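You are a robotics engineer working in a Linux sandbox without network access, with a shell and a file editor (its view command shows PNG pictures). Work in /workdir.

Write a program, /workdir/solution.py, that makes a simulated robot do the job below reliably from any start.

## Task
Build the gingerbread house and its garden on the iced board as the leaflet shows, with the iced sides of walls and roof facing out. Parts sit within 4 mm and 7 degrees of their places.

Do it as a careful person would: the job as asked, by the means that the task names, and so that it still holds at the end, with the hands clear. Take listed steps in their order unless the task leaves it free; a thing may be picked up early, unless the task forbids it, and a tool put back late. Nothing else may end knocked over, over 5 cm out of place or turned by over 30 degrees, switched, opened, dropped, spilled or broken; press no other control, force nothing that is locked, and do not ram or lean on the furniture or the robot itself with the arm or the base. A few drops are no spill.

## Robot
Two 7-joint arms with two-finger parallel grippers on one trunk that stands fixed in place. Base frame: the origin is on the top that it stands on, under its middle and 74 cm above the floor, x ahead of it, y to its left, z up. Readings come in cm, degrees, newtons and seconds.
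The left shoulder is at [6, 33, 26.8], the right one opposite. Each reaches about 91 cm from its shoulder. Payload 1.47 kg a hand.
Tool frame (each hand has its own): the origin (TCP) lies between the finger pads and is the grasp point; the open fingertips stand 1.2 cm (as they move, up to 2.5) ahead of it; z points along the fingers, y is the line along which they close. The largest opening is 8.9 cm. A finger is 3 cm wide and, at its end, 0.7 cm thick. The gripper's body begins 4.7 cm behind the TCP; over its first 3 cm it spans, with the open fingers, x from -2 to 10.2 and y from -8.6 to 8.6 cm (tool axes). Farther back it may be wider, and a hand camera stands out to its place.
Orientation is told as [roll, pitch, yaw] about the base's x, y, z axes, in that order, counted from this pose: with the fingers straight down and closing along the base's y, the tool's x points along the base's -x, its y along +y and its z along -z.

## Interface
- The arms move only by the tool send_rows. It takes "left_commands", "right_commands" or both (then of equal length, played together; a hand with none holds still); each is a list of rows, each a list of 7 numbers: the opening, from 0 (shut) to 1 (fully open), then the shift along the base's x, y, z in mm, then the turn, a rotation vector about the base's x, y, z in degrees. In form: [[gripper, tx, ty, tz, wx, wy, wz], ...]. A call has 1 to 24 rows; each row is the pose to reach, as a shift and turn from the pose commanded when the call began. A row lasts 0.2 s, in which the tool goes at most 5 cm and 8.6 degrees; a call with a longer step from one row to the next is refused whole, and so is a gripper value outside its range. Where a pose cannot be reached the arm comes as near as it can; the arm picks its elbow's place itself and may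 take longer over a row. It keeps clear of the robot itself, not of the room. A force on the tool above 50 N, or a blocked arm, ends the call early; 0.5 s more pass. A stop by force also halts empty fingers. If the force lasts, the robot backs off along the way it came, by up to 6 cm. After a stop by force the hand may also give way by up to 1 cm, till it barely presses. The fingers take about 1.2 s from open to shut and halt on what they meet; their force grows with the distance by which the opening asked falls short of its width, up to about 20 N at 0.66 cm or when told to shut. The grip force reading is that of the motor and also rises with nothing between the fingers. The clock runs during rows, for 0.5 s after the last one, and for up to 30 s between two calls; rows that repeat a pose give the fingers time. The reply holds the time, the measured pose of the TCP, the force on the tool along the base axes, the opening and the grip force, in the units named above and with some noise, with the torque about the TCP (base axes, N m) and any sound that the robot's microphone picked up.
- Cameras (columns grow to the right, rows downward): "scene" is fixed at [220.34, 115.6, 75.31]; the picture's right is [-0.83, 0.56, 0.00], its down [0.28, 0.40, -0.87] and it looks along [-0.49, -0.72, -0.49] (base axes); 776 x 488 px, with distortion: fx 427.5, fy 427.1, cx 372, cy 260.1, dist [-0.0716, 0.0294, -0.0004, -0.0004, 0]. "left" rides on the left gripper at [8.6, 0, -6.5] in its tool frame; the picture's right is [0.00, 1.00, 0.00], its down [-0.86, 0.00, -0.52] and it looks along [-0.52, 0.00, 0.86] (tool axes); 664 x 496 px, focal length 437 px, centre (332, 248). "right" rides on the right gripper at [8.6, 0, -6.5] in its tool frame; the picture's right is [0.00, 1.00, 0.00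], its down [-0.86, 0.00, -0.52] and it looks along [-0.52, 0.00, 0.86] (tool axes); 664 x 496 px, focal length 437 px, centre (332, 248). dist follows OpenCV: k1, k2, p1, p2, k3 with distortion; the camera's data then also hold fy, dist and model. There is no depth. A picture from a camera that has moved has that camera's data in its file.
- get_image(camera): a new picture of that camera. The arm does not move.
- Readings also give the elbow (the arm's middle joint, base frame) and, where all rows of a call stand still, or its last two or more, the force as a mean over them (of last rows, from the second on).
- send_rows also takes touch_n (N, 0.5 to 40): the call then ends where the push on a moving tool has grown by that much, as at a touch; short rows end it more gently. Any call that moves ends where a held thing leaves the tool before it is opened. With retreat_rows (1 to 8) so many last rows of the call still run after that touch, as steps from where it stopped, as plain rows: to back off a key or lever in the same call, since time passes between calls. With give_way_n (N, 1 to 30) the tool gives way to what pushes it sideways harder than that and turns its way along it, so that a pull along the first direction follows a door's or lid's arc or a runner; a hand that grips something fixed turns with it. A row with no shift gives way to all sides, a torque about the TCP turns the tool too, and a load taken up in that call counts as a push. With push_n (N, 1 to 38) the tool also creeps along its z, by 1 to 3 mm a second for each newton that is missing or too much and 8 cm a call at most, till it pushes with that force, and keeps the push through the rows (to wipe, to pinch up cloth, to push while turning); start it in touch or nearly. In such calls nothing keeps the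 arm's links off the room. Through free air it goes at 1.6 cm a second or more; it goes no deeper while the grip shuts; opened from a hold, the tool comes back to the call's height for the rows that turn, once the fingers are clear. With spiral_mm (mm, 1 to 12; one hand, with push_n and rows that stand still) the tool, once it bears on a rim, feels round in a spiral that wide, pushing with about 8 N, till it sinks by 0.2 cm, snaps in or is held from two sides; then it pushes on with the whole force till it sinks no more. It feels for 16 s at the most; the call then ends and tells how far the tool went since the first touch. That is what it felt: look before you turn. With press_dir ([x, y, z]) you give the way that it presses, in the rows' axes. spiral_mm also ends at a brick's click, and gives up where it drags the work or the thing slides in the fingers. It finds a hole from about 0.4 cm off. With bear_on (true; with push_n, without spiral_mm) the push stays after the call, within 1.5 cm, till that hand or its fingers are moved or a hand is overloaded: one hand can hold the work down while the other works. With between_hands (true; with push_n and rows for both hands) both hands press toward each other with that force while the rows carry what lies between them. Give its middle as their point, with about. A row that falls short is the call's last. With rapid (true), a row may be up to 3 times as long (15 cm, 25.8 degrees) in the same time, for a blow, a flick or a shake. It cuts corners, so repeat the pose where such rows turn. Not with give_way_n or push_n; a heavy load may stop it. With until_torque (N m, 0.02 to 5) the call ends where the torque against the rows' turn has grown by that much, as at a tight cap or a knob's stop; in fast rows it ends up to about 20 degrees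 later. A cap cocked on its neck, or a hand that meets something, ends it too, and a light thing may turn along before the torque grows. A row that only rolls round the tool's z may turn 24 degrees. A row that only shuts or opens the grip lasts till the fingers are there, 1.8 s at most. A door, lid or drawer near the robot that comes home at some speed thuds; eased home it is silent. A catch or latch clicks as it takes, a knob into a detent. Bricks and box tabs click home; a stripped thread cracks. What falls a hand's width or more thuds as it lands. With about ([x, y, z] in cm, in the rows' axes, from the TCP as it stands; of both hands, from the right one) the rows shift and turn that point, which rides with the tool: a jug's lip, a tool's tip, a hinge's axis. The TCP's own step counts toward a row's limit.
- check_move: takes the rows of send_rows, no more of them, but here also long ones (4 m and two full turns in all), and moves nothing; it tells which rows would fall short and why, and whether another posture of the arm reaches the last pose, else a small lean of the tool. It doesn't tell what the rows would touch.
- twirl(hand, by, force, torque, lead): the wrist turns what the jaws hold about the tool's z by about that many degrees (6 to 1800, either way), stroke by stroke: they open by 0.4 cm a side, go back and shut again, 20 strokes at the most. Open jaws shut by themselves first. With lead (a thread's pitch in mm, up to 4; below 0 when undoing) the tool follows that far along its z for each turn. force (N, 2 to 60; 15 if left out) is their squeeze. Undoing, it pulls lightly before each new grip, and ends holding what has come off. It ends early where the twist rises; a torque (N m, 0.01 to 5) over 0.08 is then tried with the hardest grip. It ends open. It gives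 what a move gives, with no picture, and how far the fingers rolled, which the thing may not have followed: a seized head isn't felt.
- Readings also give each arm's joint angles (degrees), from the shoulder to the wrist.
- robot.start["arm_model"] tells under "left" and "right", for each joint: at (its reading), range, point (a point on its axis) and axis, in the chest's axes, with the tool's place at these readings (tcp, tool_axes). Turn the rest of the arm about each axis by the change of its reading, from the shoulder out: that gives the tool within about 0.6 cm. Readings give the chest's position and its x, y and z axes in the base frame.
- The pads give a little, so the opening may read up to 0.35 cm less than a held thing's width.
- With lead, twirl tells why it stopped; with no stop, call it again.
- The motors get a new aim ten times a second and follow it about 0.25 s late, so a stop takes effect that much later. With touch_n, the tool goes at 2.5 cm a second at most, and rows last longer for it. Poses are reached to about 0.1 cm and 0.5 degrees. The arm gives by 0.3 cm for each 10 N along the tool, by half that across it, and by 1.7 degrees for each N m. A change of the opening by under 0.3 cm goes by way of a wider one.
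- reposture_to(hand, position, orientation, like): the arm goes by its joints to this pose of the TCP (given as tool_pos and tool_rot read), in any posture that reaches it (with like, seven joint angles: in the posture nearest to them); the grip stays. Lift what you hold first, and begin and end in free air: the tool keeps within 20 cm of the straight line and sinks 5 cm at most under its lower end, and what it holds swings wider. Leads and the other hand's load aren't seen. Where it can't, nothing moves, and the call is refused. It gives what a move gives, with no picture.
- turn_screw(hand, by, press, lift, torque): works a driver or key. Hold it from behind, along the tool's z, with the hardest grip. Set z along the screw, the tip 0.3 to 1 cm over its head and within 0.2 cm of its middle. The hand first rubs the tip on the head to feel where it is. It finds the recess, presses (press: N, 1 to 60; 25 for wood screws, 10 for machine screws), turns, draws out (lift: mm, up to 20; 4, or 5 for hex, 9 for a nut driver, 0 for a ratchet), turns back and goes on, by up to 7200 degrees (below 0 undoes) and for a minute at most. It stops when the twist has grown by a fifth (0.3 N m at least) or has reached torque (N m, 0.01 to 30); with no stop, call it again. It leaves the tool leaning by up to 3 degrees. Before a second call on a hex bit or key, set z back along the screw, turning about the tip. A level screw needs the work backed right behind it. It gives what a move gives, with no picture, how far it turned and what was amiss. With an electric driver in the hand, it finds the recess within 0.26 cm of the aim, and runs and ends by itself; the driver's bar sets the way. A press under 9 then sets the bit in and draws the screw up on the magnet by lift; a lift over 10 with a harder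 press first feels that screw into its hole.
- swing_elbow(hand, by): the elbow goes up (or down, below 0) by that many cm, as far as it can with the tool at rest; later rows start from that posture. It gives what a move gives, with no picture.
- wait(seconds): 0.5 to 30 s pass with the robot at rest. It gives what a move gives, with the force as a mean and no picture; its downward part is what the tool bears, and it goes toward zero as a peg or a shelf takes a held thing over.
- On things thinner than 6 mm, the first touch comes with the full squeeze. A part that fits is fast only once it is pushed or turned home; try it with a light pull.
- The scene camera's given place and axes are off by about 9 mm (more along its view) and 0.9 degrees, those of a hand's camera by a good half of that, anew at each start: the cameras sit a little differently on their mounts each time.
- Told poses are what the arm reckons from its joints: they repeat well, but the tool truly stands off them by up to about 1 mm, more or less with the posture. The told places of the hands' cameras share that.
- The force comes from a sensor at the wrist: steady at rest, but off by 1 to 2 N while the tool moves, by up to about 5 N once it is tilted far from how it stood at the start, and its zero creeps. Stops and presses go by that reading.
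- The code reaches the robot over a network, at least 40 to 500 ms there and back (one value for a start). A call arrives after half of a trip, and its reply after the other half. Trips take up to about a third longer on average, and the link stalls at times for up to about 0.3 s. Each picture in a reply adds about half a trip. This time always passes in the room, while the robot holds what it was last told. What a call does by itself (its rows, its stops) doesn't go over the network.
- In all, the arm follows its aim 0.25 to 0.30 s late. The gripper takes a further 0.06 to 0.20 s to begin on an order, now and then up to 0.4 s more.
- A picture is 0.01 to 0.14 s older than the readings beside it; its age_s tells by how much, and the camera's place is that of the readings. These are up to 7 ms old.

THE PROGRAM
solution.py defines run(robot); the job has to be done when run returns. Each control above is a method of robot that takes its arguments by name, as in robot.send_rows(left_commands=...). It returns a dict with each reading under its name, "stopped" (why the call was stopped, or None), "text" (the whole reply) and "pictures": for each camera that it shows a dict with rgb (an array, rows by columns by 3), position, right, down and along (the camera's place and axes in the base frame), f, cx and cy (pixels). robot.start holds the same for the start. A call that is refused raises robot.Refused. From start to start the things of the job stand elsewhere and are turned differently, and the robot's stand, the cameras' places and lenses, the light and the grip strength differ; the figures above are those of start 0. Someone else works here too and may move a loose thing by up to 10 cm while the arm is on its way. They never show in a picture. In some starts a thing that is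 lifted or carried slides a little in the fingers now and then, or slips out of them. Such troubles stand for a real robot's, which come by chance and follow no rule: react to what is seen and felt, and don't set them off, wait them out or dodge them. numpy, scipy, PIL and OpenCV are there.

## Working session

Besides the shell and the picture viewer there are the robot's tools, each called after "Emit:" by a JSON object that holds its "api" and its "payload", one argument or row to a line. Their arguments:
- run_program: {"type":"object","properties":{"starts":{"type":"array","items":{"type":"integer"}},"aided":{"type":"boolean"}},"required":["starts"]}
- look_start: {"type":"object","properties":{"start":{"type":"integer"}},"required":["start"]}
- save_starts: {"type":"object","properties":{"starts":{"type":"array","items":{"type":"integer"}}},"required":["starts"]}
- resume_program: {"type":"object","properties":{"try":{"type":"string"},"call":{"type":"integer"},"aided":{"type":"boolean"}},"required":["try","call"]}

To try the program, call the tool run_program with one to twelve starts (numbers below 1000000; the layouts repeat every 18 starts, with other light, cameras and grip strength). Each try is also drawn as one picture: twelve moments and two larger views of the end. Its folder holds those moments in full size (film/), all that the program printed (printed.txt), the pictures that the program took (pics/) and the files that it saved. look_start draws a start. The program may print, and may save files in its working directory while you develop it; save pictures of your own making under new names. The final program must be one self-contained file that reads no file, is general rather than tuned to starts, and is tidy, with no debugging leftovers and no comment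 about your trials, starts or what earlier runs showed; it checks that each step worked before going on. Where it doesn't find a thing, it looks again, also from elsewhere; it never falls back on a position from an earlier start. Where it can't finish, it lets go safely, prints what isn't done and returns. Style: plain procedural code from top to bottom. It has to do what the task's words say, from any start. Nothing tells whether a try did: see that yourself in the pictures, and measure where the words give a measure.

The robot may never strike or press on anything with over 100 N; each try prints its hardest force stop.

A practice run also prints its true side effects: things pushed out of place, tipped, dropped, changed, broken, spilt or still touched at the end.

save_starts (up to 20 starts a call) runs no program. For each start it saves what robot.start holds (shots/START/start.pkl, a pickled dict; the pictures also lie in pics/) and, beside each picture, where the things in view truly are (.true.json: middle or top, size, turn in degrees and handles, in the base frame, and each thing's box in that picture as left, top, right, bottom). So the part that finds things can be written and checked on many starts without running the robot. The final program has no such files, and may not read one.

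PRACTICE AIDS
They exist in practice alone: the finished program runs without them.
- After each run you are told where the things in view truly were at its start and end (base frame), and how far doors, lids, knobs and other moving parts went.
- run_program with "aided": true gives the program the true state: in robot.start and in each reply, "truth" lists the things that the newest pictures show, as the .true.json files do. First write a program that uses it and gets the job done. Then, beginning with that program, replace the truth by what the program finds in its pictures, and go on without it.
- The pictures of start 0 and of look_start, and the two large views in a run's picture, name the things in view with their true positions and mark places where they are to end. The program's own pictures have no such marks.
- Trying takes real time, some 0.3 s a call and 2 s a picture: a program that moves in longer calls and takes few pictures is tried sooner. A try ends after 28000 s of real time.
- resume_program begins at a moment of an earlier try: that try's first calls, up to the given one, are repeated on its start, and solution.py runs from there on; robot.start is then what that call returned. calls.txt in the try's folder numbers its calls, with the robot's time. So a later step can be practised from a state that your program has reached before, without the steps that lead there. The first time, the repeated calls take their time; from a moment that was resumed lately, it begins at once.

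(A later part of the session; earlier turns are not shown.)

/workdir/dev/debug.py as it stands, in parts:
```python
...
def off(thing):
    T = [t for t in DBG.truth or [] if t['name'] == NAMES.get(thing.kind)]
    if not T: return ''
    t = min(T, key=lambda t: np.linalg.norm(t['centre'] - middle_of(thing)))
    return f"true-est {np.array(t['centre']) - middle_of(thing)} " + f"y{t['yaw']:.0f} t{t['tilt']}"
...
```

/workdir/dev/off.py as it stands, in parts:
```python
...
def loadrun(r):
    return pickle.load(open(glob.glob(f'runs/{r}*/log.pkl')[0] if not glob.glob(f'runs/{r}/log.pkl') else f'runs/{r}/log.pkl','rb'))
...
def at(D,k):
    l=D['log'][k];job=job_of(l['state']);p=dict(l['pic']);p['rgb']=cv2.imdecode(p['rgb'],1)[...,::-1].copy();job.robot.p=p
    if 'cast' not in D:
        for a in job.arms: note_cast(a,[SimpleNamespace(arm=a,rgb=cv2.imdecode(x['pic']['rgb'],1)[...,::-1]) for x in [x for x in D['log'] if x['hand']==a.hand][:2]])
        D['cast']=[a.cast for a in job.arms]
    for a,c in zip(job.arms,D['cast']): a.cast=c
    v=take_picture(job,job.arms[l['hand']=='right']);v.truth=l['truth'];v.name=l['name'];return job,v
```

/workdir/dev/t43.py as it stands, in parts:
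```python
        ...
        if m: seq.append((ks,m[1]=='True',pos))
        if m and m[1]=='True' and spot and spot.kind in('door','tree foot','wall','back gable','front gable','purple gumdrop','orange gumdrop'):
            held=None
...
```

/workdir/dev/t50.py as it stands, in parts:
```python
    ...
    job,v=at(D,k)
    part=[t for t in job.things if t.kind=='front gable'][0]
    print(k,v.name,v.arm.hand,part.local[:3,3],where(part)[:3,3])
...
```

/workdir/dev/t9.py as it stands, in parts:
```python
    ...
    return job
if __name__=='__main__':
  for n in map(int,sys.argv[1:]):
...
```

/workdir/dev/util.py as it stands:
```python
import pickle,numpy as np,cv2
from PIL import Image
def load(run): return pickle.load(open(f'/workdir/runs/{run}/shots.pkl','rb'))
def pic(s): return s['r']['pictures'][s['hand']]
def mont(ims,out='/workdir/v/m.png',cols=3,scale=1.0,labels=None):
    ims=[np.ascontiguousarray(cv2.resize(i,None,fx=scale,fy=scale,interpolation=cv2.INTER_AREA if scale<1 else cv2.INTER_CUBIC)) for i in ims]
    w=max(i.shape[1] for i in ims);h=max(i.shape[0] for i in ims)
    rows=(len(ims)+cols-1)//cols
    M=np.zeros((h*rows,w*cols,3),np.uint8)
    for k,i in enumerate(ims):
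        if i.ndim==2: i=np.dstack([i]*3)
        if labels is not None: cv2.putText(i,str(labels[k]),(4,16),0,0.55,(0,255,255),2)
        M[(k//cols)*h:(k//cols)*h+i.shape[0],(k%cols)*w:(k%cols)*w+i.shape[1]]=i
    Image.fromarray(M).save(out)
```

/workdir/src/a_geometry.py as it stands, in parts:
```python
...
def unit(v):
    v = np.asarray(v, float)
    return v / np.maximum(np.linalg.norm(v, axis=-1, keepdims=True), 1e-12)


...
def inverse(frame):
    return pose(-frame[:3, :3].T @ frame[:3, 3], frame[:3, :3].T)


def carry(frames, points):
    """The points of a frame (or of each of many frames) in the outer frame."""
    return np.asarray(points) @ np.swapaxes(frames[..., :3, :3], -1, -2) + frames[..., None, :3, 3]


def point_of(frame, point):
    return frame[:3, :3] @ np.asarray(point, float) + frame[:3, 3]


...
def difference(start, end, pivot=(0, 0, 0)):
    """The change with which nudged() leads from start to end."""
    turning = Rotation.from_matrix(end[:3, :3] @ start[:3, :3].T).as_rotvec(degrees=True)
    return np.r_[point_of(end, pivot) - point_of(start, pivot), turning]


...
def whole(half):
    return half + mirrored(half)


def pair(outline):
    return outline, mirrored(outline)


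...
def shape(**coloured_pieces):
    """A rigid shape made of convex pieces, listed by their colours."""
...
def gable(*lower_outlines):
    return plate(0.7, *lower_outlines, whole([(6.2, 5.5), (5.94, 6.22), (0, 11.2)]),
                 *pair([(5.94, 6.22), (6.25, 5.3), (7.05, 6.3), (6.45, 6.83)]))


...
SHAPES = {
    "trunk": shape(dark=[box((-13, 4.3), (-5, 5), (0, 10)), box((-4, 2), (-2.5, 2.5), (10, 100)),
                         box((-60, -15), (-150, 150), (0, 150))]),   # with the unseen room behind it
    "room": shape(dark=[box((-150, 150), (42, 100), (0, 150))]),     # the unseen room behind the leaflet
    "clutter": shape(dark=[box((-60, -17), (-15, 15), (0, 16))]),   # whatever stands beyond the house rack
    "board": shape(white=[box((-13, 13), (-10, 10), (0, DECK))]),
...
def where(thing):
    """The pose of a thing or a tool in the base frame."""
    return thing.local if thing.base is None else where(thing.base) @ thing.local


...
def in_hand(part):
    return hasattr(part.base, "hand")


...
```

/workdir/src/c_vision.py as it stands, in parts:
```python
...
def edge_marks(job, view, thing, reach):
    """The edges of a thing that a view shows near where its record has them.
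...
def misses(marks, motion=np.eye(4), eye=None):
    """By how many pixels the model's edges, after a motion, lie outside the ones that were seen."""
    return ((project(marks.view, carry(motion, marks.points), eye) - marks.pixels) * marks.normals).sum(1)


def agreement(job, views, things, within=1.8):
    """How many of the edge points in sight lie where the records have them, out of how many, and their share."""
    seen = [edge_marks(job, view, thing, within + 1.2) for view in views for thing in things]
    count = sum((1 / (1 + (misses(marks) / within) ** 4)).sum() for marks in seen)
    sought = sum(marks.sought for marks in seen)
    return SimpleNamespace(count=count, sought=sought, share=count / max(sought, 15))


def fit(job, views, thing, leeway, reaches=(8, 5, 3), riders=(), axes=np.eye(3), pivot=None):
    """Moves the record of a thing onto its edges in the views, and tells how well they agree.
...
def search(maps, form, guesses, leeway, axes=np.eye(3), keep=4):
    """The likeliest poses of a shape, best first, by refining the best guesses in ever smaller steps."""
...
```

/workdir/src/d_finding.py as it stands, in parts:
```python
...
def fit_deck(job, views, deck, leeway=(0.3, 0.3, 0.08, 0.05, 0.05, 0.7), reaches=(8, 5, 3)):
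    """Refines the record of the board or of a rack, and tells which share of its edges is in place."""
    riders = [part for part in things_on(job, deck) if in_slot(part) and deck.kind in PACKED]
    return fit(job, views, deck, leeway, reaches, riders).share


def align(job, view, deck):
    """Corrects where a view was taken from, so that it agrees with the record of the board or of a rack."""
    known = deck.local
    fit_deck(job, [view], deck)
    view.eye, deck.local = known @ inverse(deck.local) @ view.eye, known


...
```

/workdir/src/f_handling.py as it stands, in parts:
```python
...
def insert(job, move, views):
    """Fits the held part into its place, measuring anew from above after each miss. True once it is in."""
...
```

View /workdir/v/m.png

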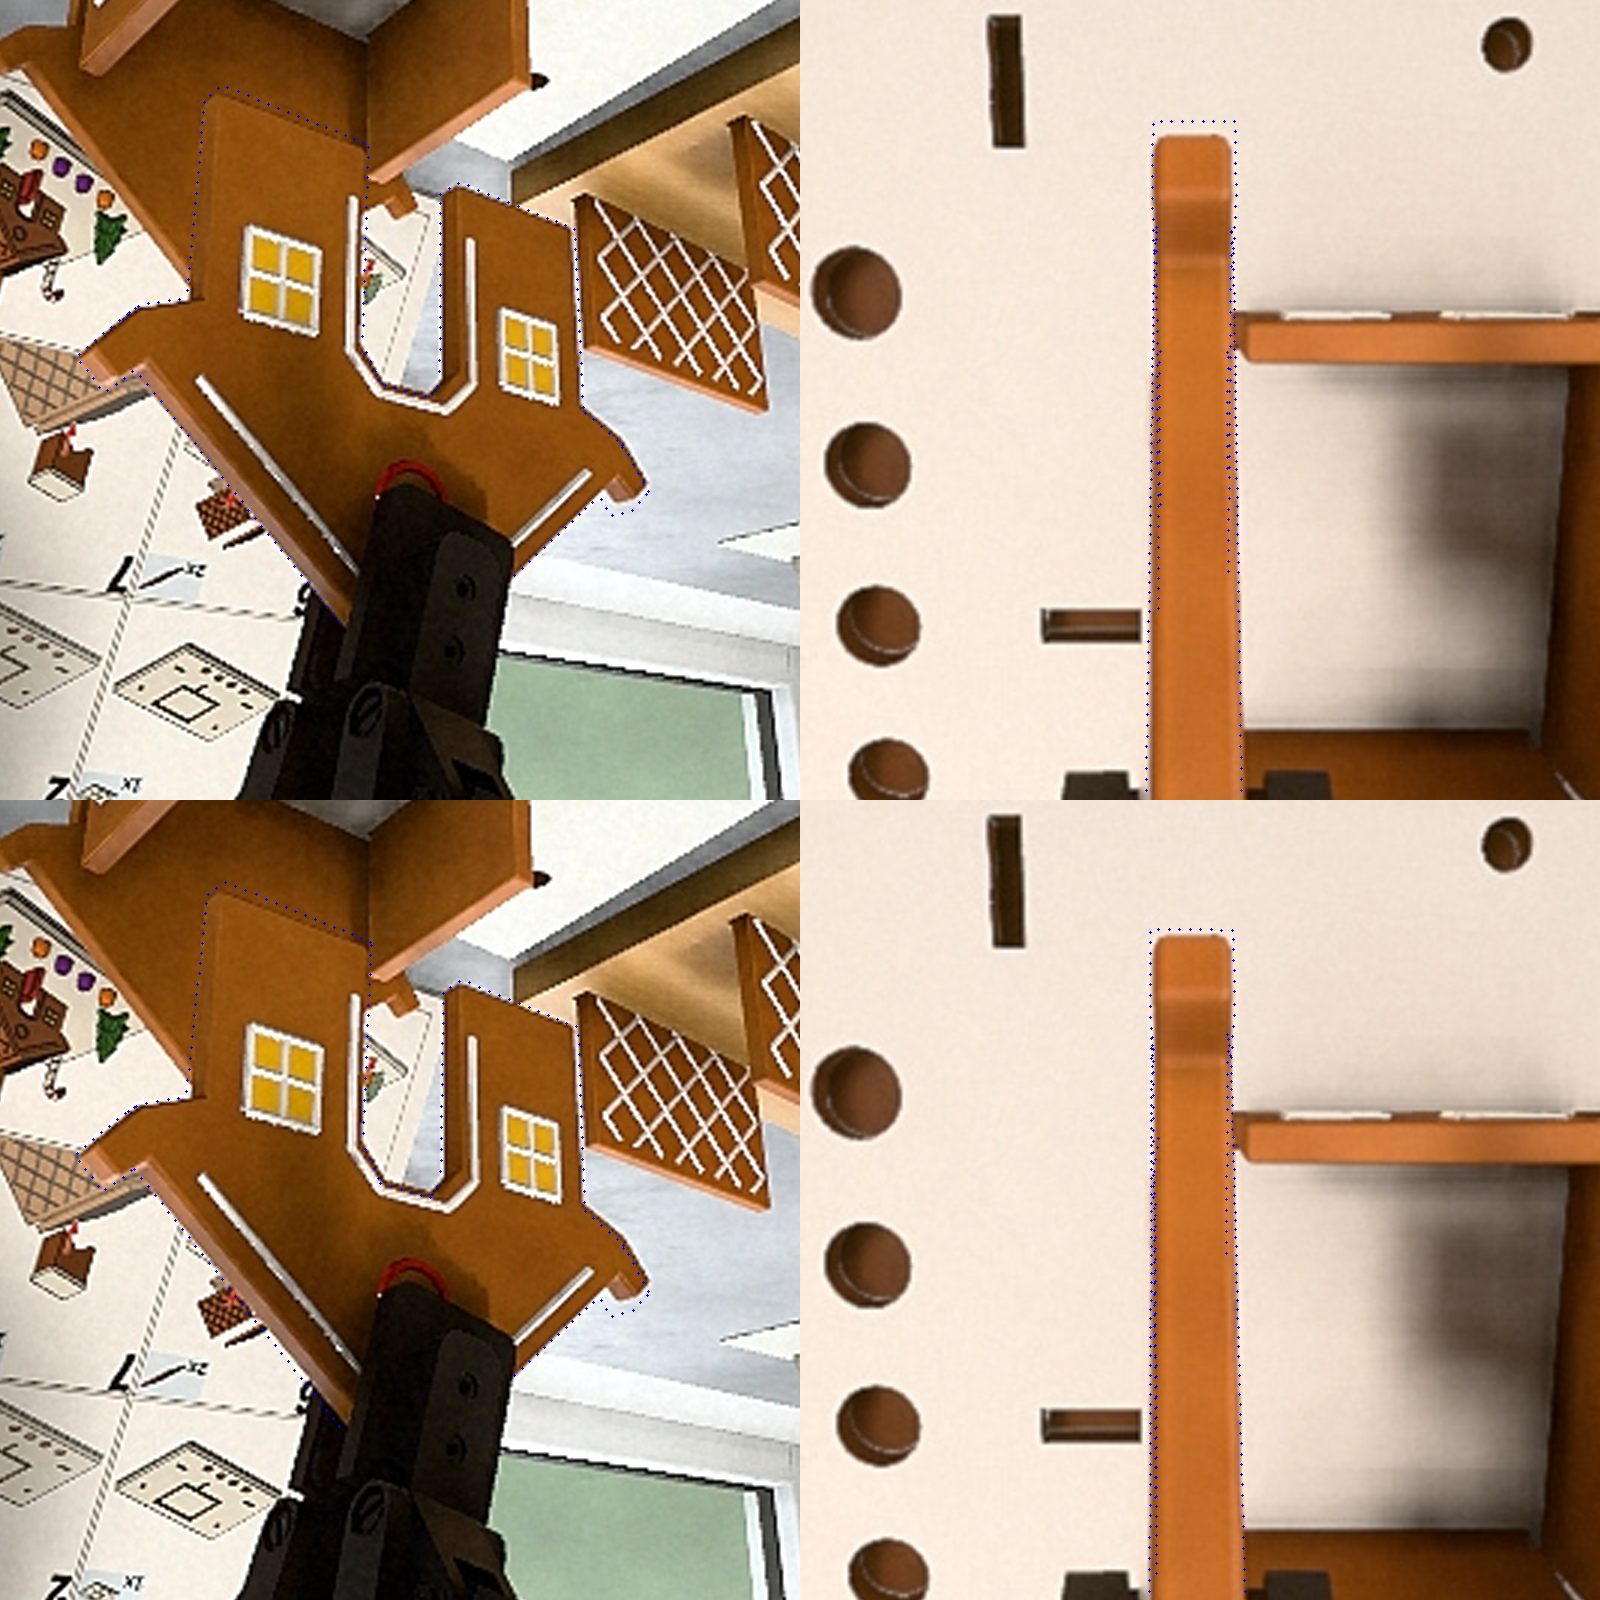

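```bash
cd /workdir && cat > dev/holds.py <<'EOF'
# caches aligned view pairs of all hold measurements of the given runs
exec(open('dev/off.py').read())
import re,os
os.makedirs('cache',exist_ok=True)
for r in sys.argv[1:]:
    D=loadrun(r);out=[]
    lines=open(f'runs/{r}/log.txt').read().split('\n')
    for n,l in enumerate(lines):
        m=re.search(r'  hold \[(\d+), (\d+)\]',l)
        if not m: continue
        a,b=map(int,m.groups())
        nxt=[x for x in lines[n+1:] if re.search('push_home|put |  hold',x)][0]
        out.append((a,b,nxt))
    pickle.dump(out,open(f'cache/{r}.idx','wb'))
EOF
cat > dev/t53.py <<'EOF'
exec(open('dev/off.py').read())
import re
def pair_(D,a,b):
    job,v=at(D,a);j2,v2=at(D,b);v2.arm=job.arms[v2.arm.hand=='right'];return job,[v,v2]
out=[]
for r in sys.argv[2:]:
    D=loadrun(r);done=set()
    for l in open(f'runs/{r}/log.txt'):
        m=re.search(r'  hold \[(\d+), (\d+)\]',l)
        if not m: continue
        a,b=map(int,m.groups())
        kind=[t[0] for t in D['log'][a]['state']['things'] if isinstance(t[2],str)][0]
        if 'gable' not in kind or kind in done: continue
        done.add(kind)
        job,views=pair_(D,a,b)
        part=[t for t in job.things if in_hand(t)][0]
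        fit_deck(job, views[:1], job.board);align(job, views[1], job.board)
        for v in views: v.maps={k:v.maps[k] for k in('brown','ink')}
        for t in job.things: t.shape=None;t.place=None
        for v in views:
            for h in v.hands: h.shape=SimpleNamespace(pieces=h.shape.pieces)
        job.robot=None
        out.append((r,job,views,part))
pickle.dump(out,open(sys.argv[1],'wb'))
EOF
mkdir -p cache; R=($(cd runs; ls -d 03[367]_start*)); (OMP_NUM_THREADS=1 python3 dev/t53.py cache/g1.pkl ${R[@]:0:12} & OMP_NUM_THREADS=1 python3 dev/t53.py cache/g2.pkl ${R[@]:12}; wait); ls -la cache; sed -n 95,128p src/a_geometry.py
```

```text
total 237248
drwxr-xr-x  2 agent agent      4096 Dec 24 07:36 .
drwxr-xr-x 11 agent agent      4096 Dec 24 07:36 ..
-rw-r--r--  1 agent agent 116202111 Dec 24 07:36 g1.pkl
-rw-r--r--  1 agent agent 126729168 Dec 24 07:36 g2.pkl

COMPASS = unit([way for way in product((-1, 0, 1), repeat=3) if any(way)])


def box(xs, ys, zs):
    return np.array(list(product(xs, ys, zs)), float)


def plate(thickness, *outlines):
    """Convex pieces of a flat part, from their outlines in x and z."""
    return [np.array([(x, y, z) for x, z in outline for y in (-thickness / 2, thickness / 2)])
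            for outline in outlines]


def mirrored(outline):
    return [(-x, z) for x, z in outline]


def whole(half):
    return half + mirrored(half)


def pair(outline):
    return outline, mirrored(outline)


def ring(radius, z=0.0, count=20):
    angles = np.arange(count) * 2 * np.pi / count
    return np.c_[radius * np.cos(angles), radius * np.sin(angles), np.full(count, z)]


def skin(corners, spacing):
    """Points that cover the surface of a convex piece."""
    points = [corners]
```

```bash
cd /workdir && cat > dev/t54.py <<'EOF'
exec(open('dev/off.py').read())
def cases(*files):
    for f in files:
        for r,job,views,part in pickle.load(open(f,'rb')):
            for t in job.things: t.shape=SHAPES[t.kind]
            yield r,job,views,part
if __name__=='__main__':
  S=100;im=np.full((1250,1600,3),255,np.uint8);rows=[]
  for r,job,views,part in cases('cache/g1.pkl','cache/g2.pkl'):
    v=views[1];axes=where(part.base)[:3,:3]
    fit(job,[v],part,(0.2,0,0.2,0,1.5,0),(8,6,4),axes=axes)
    m=edge_marks(job,v,part,8);e=misses(m);W=where(part)
    P=carry(inverse(W),m.points)
    # the seen edge, cast on the plane of the model point
    rays=np.c_[(m.pixels-v.centre)/v.focal,np.ones(len(P))]@v.eye[:3,:3].T@W[:3,:3];o=point_of(inverse(W),v.eye[:3,3])
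    Q=o+rays*((P[:,1]-o[1])/rays[:,1])[:,None]
    obl=np.abs(unit(rays)[:,1])
    for p,q,c,rr in zip(P,Q,obl,unit(rays)):
        if abs(p[1])>0.34: rows.append((part.kind=='front gable',*p,*q,*rr))
  rows=np.array(rows);np.save('cache/rows.npy',rows)
  for f,px,py,pz,x,y,z,*rr in rows:
    near=py*rr[1]<0
    cv2.circle(im,(int(800+abs(x)*S*(1 if f else -1)),int(1200-z*S)),1,(255,0,0) if near else (0,150,0),-1)
  for k,sg in (('front gable',1),('back gable',-1)):
    for piece in SHAPES[k].pieces:
        c=piece.corners[:,[0,2]];c=np.c_[800+np.abs(c[:,0])*S*sg,1200-c[:,1]*S].astype(np.int32)
        cv2.polylines(im,[cv2.convexHull(c)],True,(0,0,255),1)
  cv2.imwrite('v/m.png',im)
EOF
OMP_NUM_THREADS=1 python3 dev/t54.py
```

```text
(no output)
```

View /workdir/v/m.png

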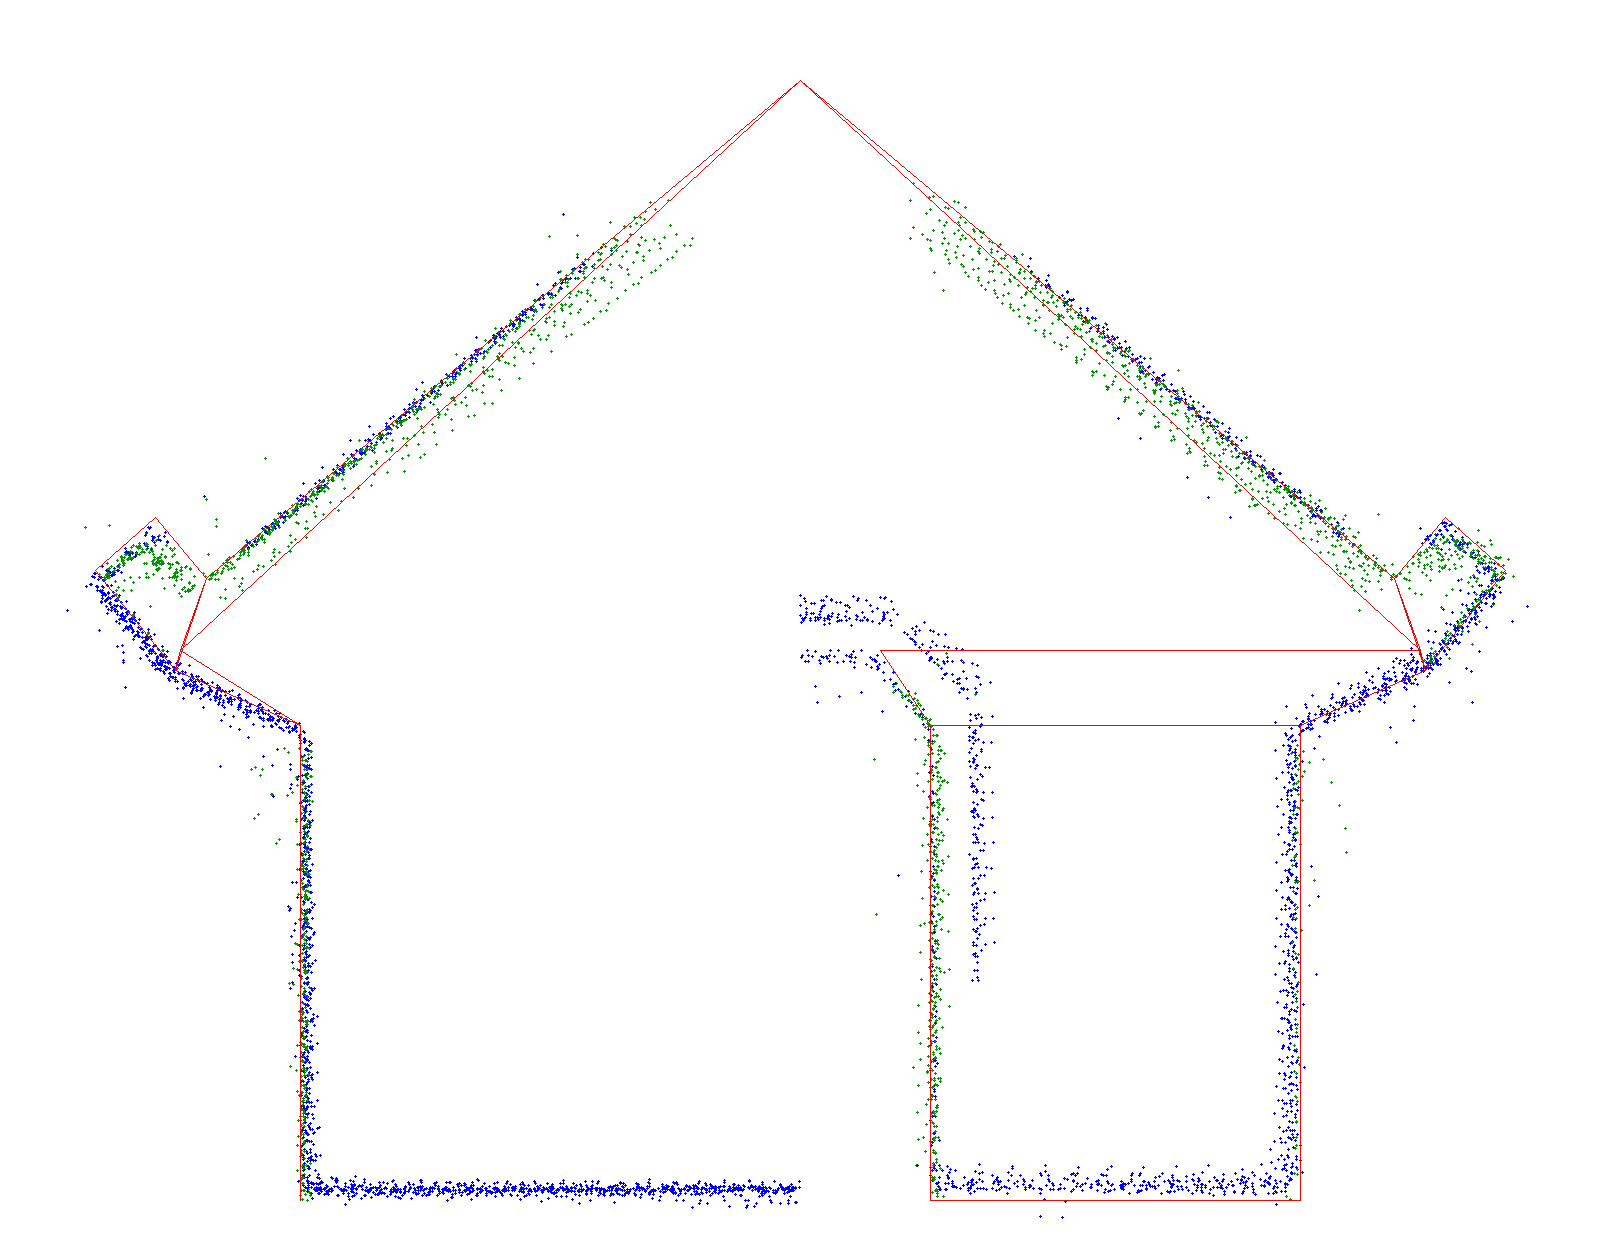

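```bash
cd /workdir && cat > dev/t55.py <<'EOF'
__name__='x'
exec(open('dev/t54.py').read())
def mkplate(b):
    def plate(thickness,*outlines):
        pieces=[]
        for outline in outlines:
            rim=np.array(outline,float)[ConvexHull(outline).vertices]
            ahead=unit(np.roll(rim,-1,0)-rim);behind=-np.roll(ahead,1,0)
            face=rim+b*(ahead+behind)/np.maximum(np.abs(ahead[:,:1]*behind[:,1:]-ahead[:,1:]*behind[:,:1]),1e-6)
            pieces.append(np.vstack([np.insert(p,1,s*y,axis=1) for p,y in((rim,thickness/2-b),(face,thickness/2)) for s in(-1,1)]))
        return pieces
    return plate
for b in map(float,sys.argv[1:]):
    if b: plate=mkplate(b)
    SHAPES["back gable"]=shape(brown=gable(whole([(5, 0), (5, 4.75)]), whole([(5, 4.75), (6.25, 5.3), (6.2, 5.5)])))
    SHAPES["front gable"]=shape(brown=gable(*pair([(1.3, 0), (5, 0), (5, 4.75), (1.3, 4.75)]),*pair([(1.3, 4.75), (5, 4.75), (6.25, 5.3), (6.2, 5.5), (0.8, 5.5)])))
    R={'back gable':[],'front gable':[]};t0=time.time()
    for r,job,views,part in cases('cache/g1.pkl','cache/g2.pkl'):
        s=part.local;axes=where(part.base)[:3,:3]
        fit(job, views, part, (0.12, 0.04, 0.05, 0, 0.7, 0), (6, 4, 3), axes=axes)
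        A=[agreement(job,[v],[part]) for v in views]
        R[part.kind].append([*difference(s,part.local)[[0,1,2,4]],A[0].share,A[1].share,A[0].sought,A[1].sought])
    for k,x in R.items(): print(b,k,'mean',np.mean(x,0),'rms',np.sqrt(np.mean(np.square(x),0))[:4].round(3).tolist(),f'{time.time()-t0:.0f}s')
    pickle.dump(R,open(f'cache/R{b}.pkl','wb'))
EOF
(OMP_NUM_THREADS=1 python3 dev/t55.py 0 0.07 & OMP_NUM_THREADS=1 python3 dev/t55.py 0.1 0.13; wait)
```

```text
0.0 back gable mean [ -0.05  -0.01  -0.02  -0.19   0.91   0.75 131.74 152.52] rms [0.092, 0.054, 0.063, 0.328] 4s
0.0 front gable mean [  0.04  -0.01   0.04   0.09   0.93   0.68 127.09 150.65] rms [0.116, 0.047, 0.051, 0.571] 4s
0.07 back gable mean [ -0.05  -0.01  -0.01  -0.18   0.91   0.8  129.3  152.22] rms [0.092, 0.053, 0.06, 0.259] 4s
0.07 front gable mean [  0.03  -0.01   0.05   0.09   0.92   0.71 124.78 151.17] rms [0.113, 0.046, 0.075, 0.458] 4s
0.1 back gable mean [ -0.05  -0.01  -0.01  -0.19   0.91   0.81 127.43 152.04] rms [0.092, 0.053, 0.06, 0.268] 4s
0.1 front gable mean [  0.03  -0.01   0.05   0.08   0.92   0.71 123.09 150.43] rms [0.114, 0.045, 0.075, 0.412] 4s
0.13 back gable mean [ -0.05  -0.01  -0.01  -0.2    0.9    0.81 126.22 151.74] rms [0.092, 0.053, 0.06, 0.281] 4s
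0.13 front gable mean [  0.02  -0.01   0.05   0.06   0.92   0.7  121.13 150.78] rms [0.115, 0.046, 0.072, 0.395] 4s
```

```bash
cd /workdir && python3 - <<'EOF'
import glob,re
# all cases in which the first look said "not at place"
for f in sorted(glob.glob('runs/0[23][0-9]_start*/log.txt')):
    L=open(f).read().split('\n')
    for i,l in enumerate(L):
        if 'sits_right' in l:
            j=i-1;blk=[]
            while not re.search(r'\] (put|sits_right|FILL|inspect)|agree inspect',L[j]): blk.append(L[j]);j-=1
            blk=blk[::-1]
            if any('pin_down' in x for x in blk):
                print(f.split('/')[1],'|',' | '.join(re.sub(r'\s+',' ',x.split('] ',1)[1])[:90].replace('fit seen_at','') for x in blk+[l] if re.search('seen_at|pin_down|sits_right|fit_in_hole',x)))
EOF
```

```text
024_start11 |   chimney [80, 81] 37/53 [ 0.08 -0.38 0.25 0.09 -0.39 -0.3 ] true-est [-0.12 0. |   chimney [82, 83] 0/5 [-0. 0. 0. 0. 0. -0.] true-est [-0.04 -0.04 0. ] y177 t0 | pin_down chimney False [51.07 5.74 14. ] [0.21 0.27 0.94] true-est [-2.17 -0.24 -0.4 ] y17 | sits_right True true-est [-0.04 -0.04 0. ] y177 t0 cpu 2.2
024_start15 |   tree tip [177, 178] 20/137 [-0.38 0.08 -0.1 -0.1 2.59 0.41] true-est [ -1.72  |   tree tip [179, 180] 11/83 [-0.04 -0. -0.09 2.05 0.35 1.21] true-est [ -2.07 - | pin_down tree tip False [53.58 15.03 3.53] [0.16 0.04 0.99] true-est [ -1.98 -18.63 1.47]  | sits_right False true-est [ -1.98 -18.63 1.47] y-7 t0 cpu 2.2
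024_start7 |   front gable [61, 62] 45/155 [-0.3 0.12 0.01 -0.88 -1.26 1.68] true-est [-0.08 |   front gable [63, 64] 55/115 [-0.34 0.02 0.05 -0.64 8.69 0. ] true-est [-0.03  | pin_down front gable False [43.34 -3.03 6.1 ] [-0. -0.07 1. ] true-est [-0.04 0.03 0.1 ] y | sits_right True true-est [-0.38 0.05 0.04] y90 t4 cpu 2.3
024_start7 |   chimney [92, 93] 5/49 [-0.04 -0.05 0.01 0.5 -0.59 0.79] true-est [ 0.06 0.01  |   chimney [94, 95] 0/0 [ 0. 0. 0. 0. -0. 0.] true-est [ 0.03 -0.04 -0.04] y90 t | pin_down chimney False [41.1 -4.14 15.99] [0.38 0.2 0.9 ] true-est [-1.6 1.14 -2.39] y90 t | sits_right True true-est [ 0.03 -0.04 -0.04] y90 t0 cpu 2.2
028_start17 |   chimney [127, 128] 16/51 [ 0.02 0.01 -0. -1.37 0.1 0.02] true-est [-0.02 -0.0 |   chimney [129, 130] 0/11 [-0. 0. -0. 0. -0. -0.] true-est [ 0. -0.05 -0.04] y- | pin_down chimney False [46.82 -2.98 14.08] [-0.07 0.09 0.99] true-est [ 1.58 -0.22 -0.48]  | sits_right True true-est [ 0. -0.05 -0.04] y-6 t0 cpu 2.5
029_start29 |   cane [164, 165] 129/155 [ 0.4 -0.43 -0.23 1.72 4.25 -0.02] true-est [-0.27 0. |   cane [166, 167] 74/148 [ 0.38 -0.14 -0.21 -0.68 -1.35 1.08] true-est [-0.26 - | pin_down cane True [60.86 7. 4.05] [-0. 0. 1.] true-est [-0.46 -0.1 0.55] y-3 t5 | sits_right False true-est [-0.46 -0.1 0.55] y-3 t5 cpu 2.1
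032_start23 |   chimney [82, 83] 6/9 [-0.02 -0.04 0. 0.06 -0.03 -0.08] true-est [ 0. 0.07 -0. |   chimney [84, 85] 0/0 [ 0. 0. -0. 0. 0. 0.] true-est [-0.02 0.03 -0.05] y90 t0 | pin_down chimney False [37.81 -5.19 15.04] [-0.17 0.05 0.98] true-est [-0.71 2.09 -1.44] y | sits_right True true-est [-0.02 0.03 -0.05] y90 t0 cpu 3.3
032_start27 |   chimney [80, 81] 2/8 [-0.04 -0.08 -0. 0.35 -0.17 -0.17] true-est [ 0.01 0.18  |   chimney [82, 83] 0/0 [-0. 0. 0. 0. 0. 0.] true-est [-0.04 0.09 -0.07] y90 t0 | pin_down chimney False [40.86 1.31 15.05] [-0.33 0.32 0.89] true-est [-0.76 -0.91 -1.45] y | sits_right True true-est [-0.04 0.09 -0.07] y90 t0 cpu 2.7
033_start56 |   roof [65, 66] 101/124 [ 0.49 -0.08 -0.13 0.26 -1.17 1.62]  |   roof [67, 68] 125/154 [ 0.62 -0.06 -0.08 0.48 -0.46 0.61]  | pin_down roof False [ 42.32 -10.52 9.41] [-0. 0.76 0.65] cpu 2.7 | sits_right True cpu 4.8
033_start56 |   roof [215, 216] 24/37 [ 0.5 -0.01 -0.07 -0.08 -2.32 1.02]  |   roof [217, 218] 109/128 [ 0.52 -0.08 0.02 -0.22 -0.97 -0.26]  | pin_down roof False [42.22 -9.77 8.57] [-0.26 -0.93 -0.28] cpu 1.9 | sits_right True cpu 3.5
033_start61 |   chimney [102, 103] 6/9 [-0.03 -0.07 -0. 0.13 -0.06 -0.23]  |   chimney [104, 105] 0/0 [-0. 0. -0. 0. 0. -0.]  | pin_down chimney False [38.24 -4.66 14.6 ] [ 0.26 -0.34 0.91]  | sits_right True cpu 2.9
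033_start71 |   chimney [88, 89] 10/37 [ 0. 0.01 0.02 -0.8 -0.47 0.18]  |   chimney [90, 91] 0/0 [ 0. -0. -0. -0. -0. -0.]  | pin_down chimney False [46.78 -3.12 13.95] [-0. 0.01 1. ] cpu 1.5 | sits_right True cpu 3.4
037_start74 |   front gable [55, 56] 217/270 [-0.04 0.24 0.39 5.6 0.56 -0.12]  |   front gable [57, 58] 145/190 [-0.13 0.38 0.23 5.37 0.85 0.73]  | pin_down front gable False [45.56 -6.69 6.45] [0.1 0.01 0.99] cpu 1.4 | sits_right True cpu 2.9
037_start74 |   roof [73, 74] 38/84 [ 0. 0.35 -0.21 -0.31 -2.38 -3.92]  |   roof [75, 76] 62/185 [ 0.25 -0.14 -0.04 0.3 -9.09 -2.87]  | pin_down roof False [ 41.13 -11.8 8.51] [-0.58 0.09 0.81] cpu 2.0 | sits_right False cpu 3.7
037_start74 |   front gable [244, 245] 106/142 [0.54 0.4 0.42 5.15 5.17 0.33]  |   front gable [246, 247] 68/207 [ 0.21 -0.03 -0.04 -0.33 -0.93 2.72]  | pin_down front gable False [46.23 -6.3 6.68] [0.17 0.1 0.98] cpu 1.4 | sits_right True cpu 2.5
037_start74 |   front gable [248, 249] 102/139 [0.52 0.37 0.39 5.12 5.26 0.26]  |   front gable [250, 251] 69/212 [ 0.21 -0.06 -0.1 -0.3 -1.16 2.73]  | pin_down front gable False [46.22 -6.31 6.65] [0.16 0.1 0.98] cpu 1.4 | sits_right True cpu 2.5
```

```bash
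cd /workdir && ls runs/033_start56 runs/033_start56/film; cat dev/chk.py; for r in runs/03[367]_start*; do echo "$r: "; grep -E "seen_at (back gable|front gable|roof|chimney)" $r/log.txt | sed -E 's/^\[[^]]*\] +fit seen_at //; s/\[[0-9, ]+\] //; s/ +/ /g' | tr '\n' '|'; echo; done | cut -c1-420
```

```text
runs/033_start56:
calls.txt
film
film.png
log.pkl
log.txt
pics
printed.txt
solution.py

runs/033_start56/film:
00_0s.png
01_39s.png
02_118s.png
03_180s.png
04_282s.png
05_392s.png
06_598s.png
07_821s.png
08_1012s.png
09_1187s.png
10_1464s.png
11_1696s.png
# chk.py RUNPREFIX : true end poses against the places (aided runs)
exec(open('dev/off.py').read())
N={'back gable':'gable with window','front gable':'gable with doorway','wall':'side wall cookie','roof':'roof cookie','door':'red door cookie','chimney':'chimney cookie','tree foot':'tree cookie with a foot','tree tip':'tree cookie with a tip','cane':'candy cane','purple gumdrop':'gumdrop','orange gumdrop':'gumdrop'}
for f in sorted(glob.glob(f'runs/{sys.argv[1]}*/log.pkl')):
    D=pickle.load(open(f,'rb'));T=[t for l in D['log'][::-1] for t in l['truth'] or []]
    b=[t for t in T if t['name']=='iced board'][0];B=shift(*b['centre'][:2])@turn(Z,b['yaw']);o=[]
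    for s in leaflet_steps():
        P=B@s.poses[0];m=point_of(P,SHAPES[s.kind].middle)
        t=next((t for t in T if t['name']==N[s.kind] and np.linalg.norm(t['centre']-m)<1.5),None)
        if t is None: o.append(s.name+' MISSING');continue
        dy=(t['yaw']-yaw(P)+180)%360-180;dy=0 if 'gum' in s.kind else (dy+90)%180-90 if len(s.poses)>1 else dy
        o.append(f"{s.kind[:2]}{np.linalg.norm(t['centre']-m)*10:.1f}/{abs(dy):.0f}/{abs(t['tilt']-(50 if s.kind=='roof' else 0))}")
    print(f[5:16],*o)
runs/033_start56: 
back gable 276/298 [ 0. -0.01 -0.07 0.12 -0.37 -0.11] |front gable 183/202 [ 0. -0.04 -0. 0.26 0.14 0.25] |roof 101/124 [ 0.49 -0.08 -0.13 0.26 -1.17 1.62] |roof 125/154 [ 0.62 -0.06 -0.08 0.48 -0.46 0.61] |roof 60/88 [ 0.08 0.02 -0.13 -0.76 -0.97 1.35] |chimney 7/8 [-0.04 -0.1 -0. 0.66 -0.29 -0.23] |roof 24/37 [ 0.5 -0.01 -0.07 -0.08 -2.32 1.02] |roof 109/128 [ 0.52 -0.08 0.02 -0.22 -0.97 -0.26] |
runs/033_start60: 
back gable 251/267 [ 0.01 -0. -0.05 0.09 -0.1 0.28] |front gable 135/176 [-0.01 -0.03 0.12 -0.59 0.3 -0.09] |roof 134/152 [-0.01 -0.04 -0.05 1.34 0.08 0.17] |roof 55/97 [-0.03 -0.01 -0.03 0.05 -0.75 -0.62] |
runs/033_start61: 
back gable 231/255 [ 0.06 -0.04 -0.06 -0.2 -0.31 0.01] |front gable 154/181 [-0.01 -0.06 -0.05 -0.13 0.45 0.25] |roof 108/142 [ 0.04 -0.1 -0.08 0.52 -0.09 0. ] |roof 91/115 [-0.04 -0.07 -0.1 -0.36 -1.13 1.2 ] |chimney 6/9 [-0.03 -0.07 -0. 0.13 -0.06 -0.23] |chimney 0/0 [-0. 0. -0. 0. 0. -0.] |
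runs/033_start64: 

runs/033_start65: 
back gable 279/305 [ 0.06 0.06 -0.03 0.46 -0.12 -0.11] |front gable 251/269 [ 0.04 0.02 -0.08 0.35 0.16 -0.25] |roof 56/95 [-0.01 -0.02 -0.09 -0.17 -0.04 -0.46] |roof 44/84 [-0.06 -0.08 -0.12 1.52 0.15 -0.86] |chimney 38/43 [-0. 0.02 -0.02 -1.09 0.67 0.53] |
runs/033_start68: 
back gable 251/272 [ 0.02 -0.04 -0.06 -0.43 0.31 -0.02] |front gable 185/207 [ 0.02 -0.06 -0. 0.27 -0.23 0.06] |roof 78/97 [ 0.11 -0.07 -0.1 1.85 0.21 -0.73] |roof 46/90 [-0.05 0. -0.11 0.22 -0.18 0.01] |chimney 46/56 [-0.01 0.01 0. -0.68 -0.22 0.1 ] |
runs/033_start69: 
back gable 363/385 [-0.05 -0.01 -0.08 -0.15 0.4 0.14] |front gable 258/273 [-0.06 0.01 -0.03 -0.24 0.37 0.38] |roof 98/114 [ 0.09 -0.1 -0.11 0.82 0.25 -0.28] |roof 56/95 [-0.02 -0. -0.07 0.27 -0.38 -0.13] |chimney 44/46 [ 0. -0.04 0.06 0.23 0.18 0.23] |
runs/033_start71: 
back gable 314/343 [ 0.02 0.04 -0.03 0.5 0.01 0.27] |front gable 261/286 [ 0.01 -0.02 -0.07 -0.36 -0.02 -0.1 ] |roof 131/157 [-0.03 0. -0.09 -0.08 0.02 -0.12] |roof 44/79 [-0.03 -0.13 -0.14 1.22 -0.03 -1.21] |chimney 10/37 [ 0. 0.01 0.02 -0.8 -0.47 0.18] |chimney 0/0 [ 0. -0. -0. -0. -0. -0.] |
runs/036_start72: 
back gable 242/266 [-0.22 -0.09 -0.05 0.27 -2.45 -0.05] |front gable 197/233 [ 0.05 0.01 -0.06 -0.18 -0.84 -0.14] |roof 85/111 [ 0.1 -0.08 -0.07 0.2 0.16 -0.47] |roof 54/90 [-0.02 -0.01 -0.05 0.32 -0.28 -0.29] |chimney 43/50 [ 0. 0.01 -0.05 0.25 -0.53 0.17] |
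runs/036_start75: 
back gable 271/297 [-0.02 -0.04 -0.07 -0.19 -0.25 0.38] |front gable 218/243 [ 0.01 -0.02 -0.01 0.64 -0.7 0.22] |roof 86/112 [ 0.01 -0.1 -0.04 0.51 -0.07 0. ] |roof 57/90 [-0.05 0.01 -0.11 -0.18 -0.82 1.09] |chimney 19/20 [-0.03 0.02 -0.04 -0.06 -0.1 0.73] |
runs/036_start77: 
back gable 323/349 [ 0.06 -0.04 -0.04 -0.24 -0.73 0.03] |front gable 91/146 [-0.45 -0.25 -0.16 0.22 0.07 0.32] |front gable 135/167 [-0.26 -0.03 -0.05 -0.09 -3.12 0.01] |roof 89/124 [ 0.1 -0.03 -0.02 -0.09 -0.73 0.43] |roof 65/97 [-0.08 -0.02 -0.03 0.1 -0.35 0.05] |chimney 7/9 [-0.02 -0.04 -0. 0.58 -0.26 -0.1 ] |
runs/036_start78: 
back gable 245/261 [ 0.03 -0.01 -0.07 0.22 0.19 0.06] |front gable 130/156 [-0.31 0.05 0.01 -1. -2.84 0.12] |roof 151/166 [-0.02 -0.07 -0.04 0.07 -0.37 0.12] |roof 42/85 [-0.08 0.03 -0.03 0.4 -0.43 -0.52] |chimney 51/53 [ 0.11 -0.09 0.01 -0.24 -0.19 0.29] |
runs/036_start80: 
back gable 332/378 [-0.03 -0.04 -0.17 -0.17 0.42 -0.07] |front gable 122/169 [-0.23 -0.21 -0.08 2.27 -2.46 0.01] |roof 118/135 [ 0.11 -0.02 -0.03 0.42 -0.07 0.28] |roof 52/86 [ 0.07 0.05 -0.12 0.39 -1.34 1.17] |chimney 42/46 [-0. -0.03 -0.03 0.3 0.18 0.13] |
runs/036_start81: 
back gable 371/396 [-0.06 -0.02 -0.1 -0.38 0.38 0.35] |front gable 121/157 [-0.29 -0. 0.02 0.61 -3.96 0.05] |roof 84/114 [ 0.02 -0.09 -0.03 0.31 -0.34 -0.02] |roof 63/93 [-0.1 -0.01 -0.05 0.22 -0.16 0.18] |chimney 13/15 [-0.06 -0.07 0. -0.23 0.31 0.1 ] |
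runs/036_start85: 
back gable 210/228 [ 0.03 -0.01 -0.07 -0.28 0.03 0.38] |front gable 225/239 [ 0.02 0. -0.06 -0.18 -0.02 0.18] |roof 68/101 [-0.04 0.05 -0.08 0.15 -0.35 0.44] |roof 50/94 [ 0.07 0.07 -0.04 -0.27 0.33 0.45] |chimney 42/48 [-0.05 -0.02 -0.04 -0.65 -0.41 0.59] |
runs/036_start88: 
back gable 286/310 [-0.04 0. -0.04 0. -0.03 -0.07] |front gable 222/240 [-0.06 -0.02 -0.09 0.38 0.15 0.38] |roof 122/152 [-0.01 -0.03 -0.1 0.28 -0.01 0.26] |roof 41/78 [-0. -0.06 -0.11 1.11 0.95 -0.72] |chimney 31/33 [-0.01 -0.03 -0.03 -1.64 -0.66 0.34] |
runs/037_start73: 
back gable 225/258 [-0. -0.01 -0.06 -0.04 -0.22 0.48] |front gable 179/204 [-0.02 -0.07 -0.02 0.27 -0.29 0.13] |roof 118/153 [ 0.05 -0.1 -0.06 0.05 -0.12 -0.42] |roof 51/96 [-0.1 -0.01 -0.05 -0.18 0.13 0.1 ] |chimney 43/45 [-0.01 -0.06 -0.03 -0.08 0.14 -0.23] |
runs/037_start74: 
back gable 222/249 [-0.29 0.04 -0.05 0.08 -2.88 0.36] |front gable 217/270 [-0.04 0.24 0.39 5.6 0.56 -0.12] |front gable 145/190 [-0.13 0.38 0.23 5.37 0.85 0.73] |roof 38/84 [ 0. 0.35 -0.21 -0.31 -2.38 -3.92] |roof 62/185 [ 0.25 -0.14 -0.04 0.3 -9.09 -2.87] |back gable 37/84 [-0.17 -0.01 0.21 -0.7 -3.83 -1.93] |front gable 106/142 [0.54 0.4 0.42 5.15 5.17 0.33] |front gable 68/207 [ 0.21 -0.03 -0.04 -0.33 -0.93 2.72]
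runs/037_start76: 
back gable 320/338 [ 0. -0.02 -0.06 -0.3 -0.24 -0.35] |front gable 226/246 [-0.04 -0.05 -0.01 -0.15 0.84 0.44] |roof 84/115 [ 0. -0.07 -0.05 -0.23 -0.24 0.14] |roof 45/87 [-0.05 -0.01 -0.08 1.05 -0.89 0.23] |chimney 48/57 [-0.03 0.03 0.03 -0.06 -0.2 0.07] |
runs/037_start79: 
back gable 322/357 [ 0.05 -0.04 -0.04 -0.15 -0.32 0.11] |front gable 218/242 [ 0.01 -0.01 0.02 0.77 -0.36 -0.07] |roof 71/107 [ 0.05 -0.11 -0.09 0.01 -0.58 0.74] |roof 45/85 [-0.03 -0.06 -0.05 0.43 -0.68 0.67] |chimney 7/9 [-0.01 -0.03 -0. 0.27 -0.12 -0.08] |
runs/037_start82: 
back gable 314/336 [-0.04 -0.05 -0.07 0. 0.27 -0.35] |front gable 202/230 [ 0.03 -0.01 -0.07 -0.26 -0.38 -0.25] |roof 88/121 [ 0.06 -0.06 -0.1 0.2 -0.91 1.05] |roof 59/94 [-0.09 0. -0.02 -0.13 -0.51 0.37] |chimney 52/65 [ 0.01 -0.01 0.02 -0.42 -0.09 -0.19] |
runs/037_start84: 
back gable 244/271 [ 0. 0.03 -0.08 0.08 -0.19 0.4 ] |front gable 194/219 [ 0.01 -0.01 0.03 0.77 -0.48 0.41] |roof 94/131 [ 0.39 -0.03 -0.02 0.21 -0.69 0.84] |roof 73/107 [-0.08 -0.07 -0.02 0.37 0.08 0.15] |chimney 45/49 [ 0.04 -0.06 0.03 0.22 0.24 0.09] |
runs/037_start86: 
back gable 299/322 [-0.02 -0. -0.07 -0.24 0.26 0.3 ] |front gable 242/276 [ 0.04 0. 0.03 0.97 -0.72 -0.47] |roof 90/98 [ 0.09 0.01 0.05 -0.08 -1.26 1.63] |roof 28/79 [ 0.03 -0.13 -0.14 -0.23 -1.83 2.13] |roof 104/107 [ 0.16 0.05 -0.08 0.33 -0.47 0.25] |chimney 46/56 [-0.06 0.04 0.05 -0.86 -0.12 -0.14] |
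runs/037_start87: 
back gable 251/269 [-0.03 -0.01 -0.07 0.02 0.19 -0.05] |front gable 241/253 [ 0.04 -0. -0.1 0.07 -0.28 -0.32] |roof 118/134 [ 0.03 -0.05 -0.06 0.17 -0.07 0.31] |roof 61/94 [-0.02 0.01 -0.06 0.19 -0.39 -0.19] |chimney 29/32 [-0.03 -0.02 -0.01 -0.55 -0.6 -0.12] |
```

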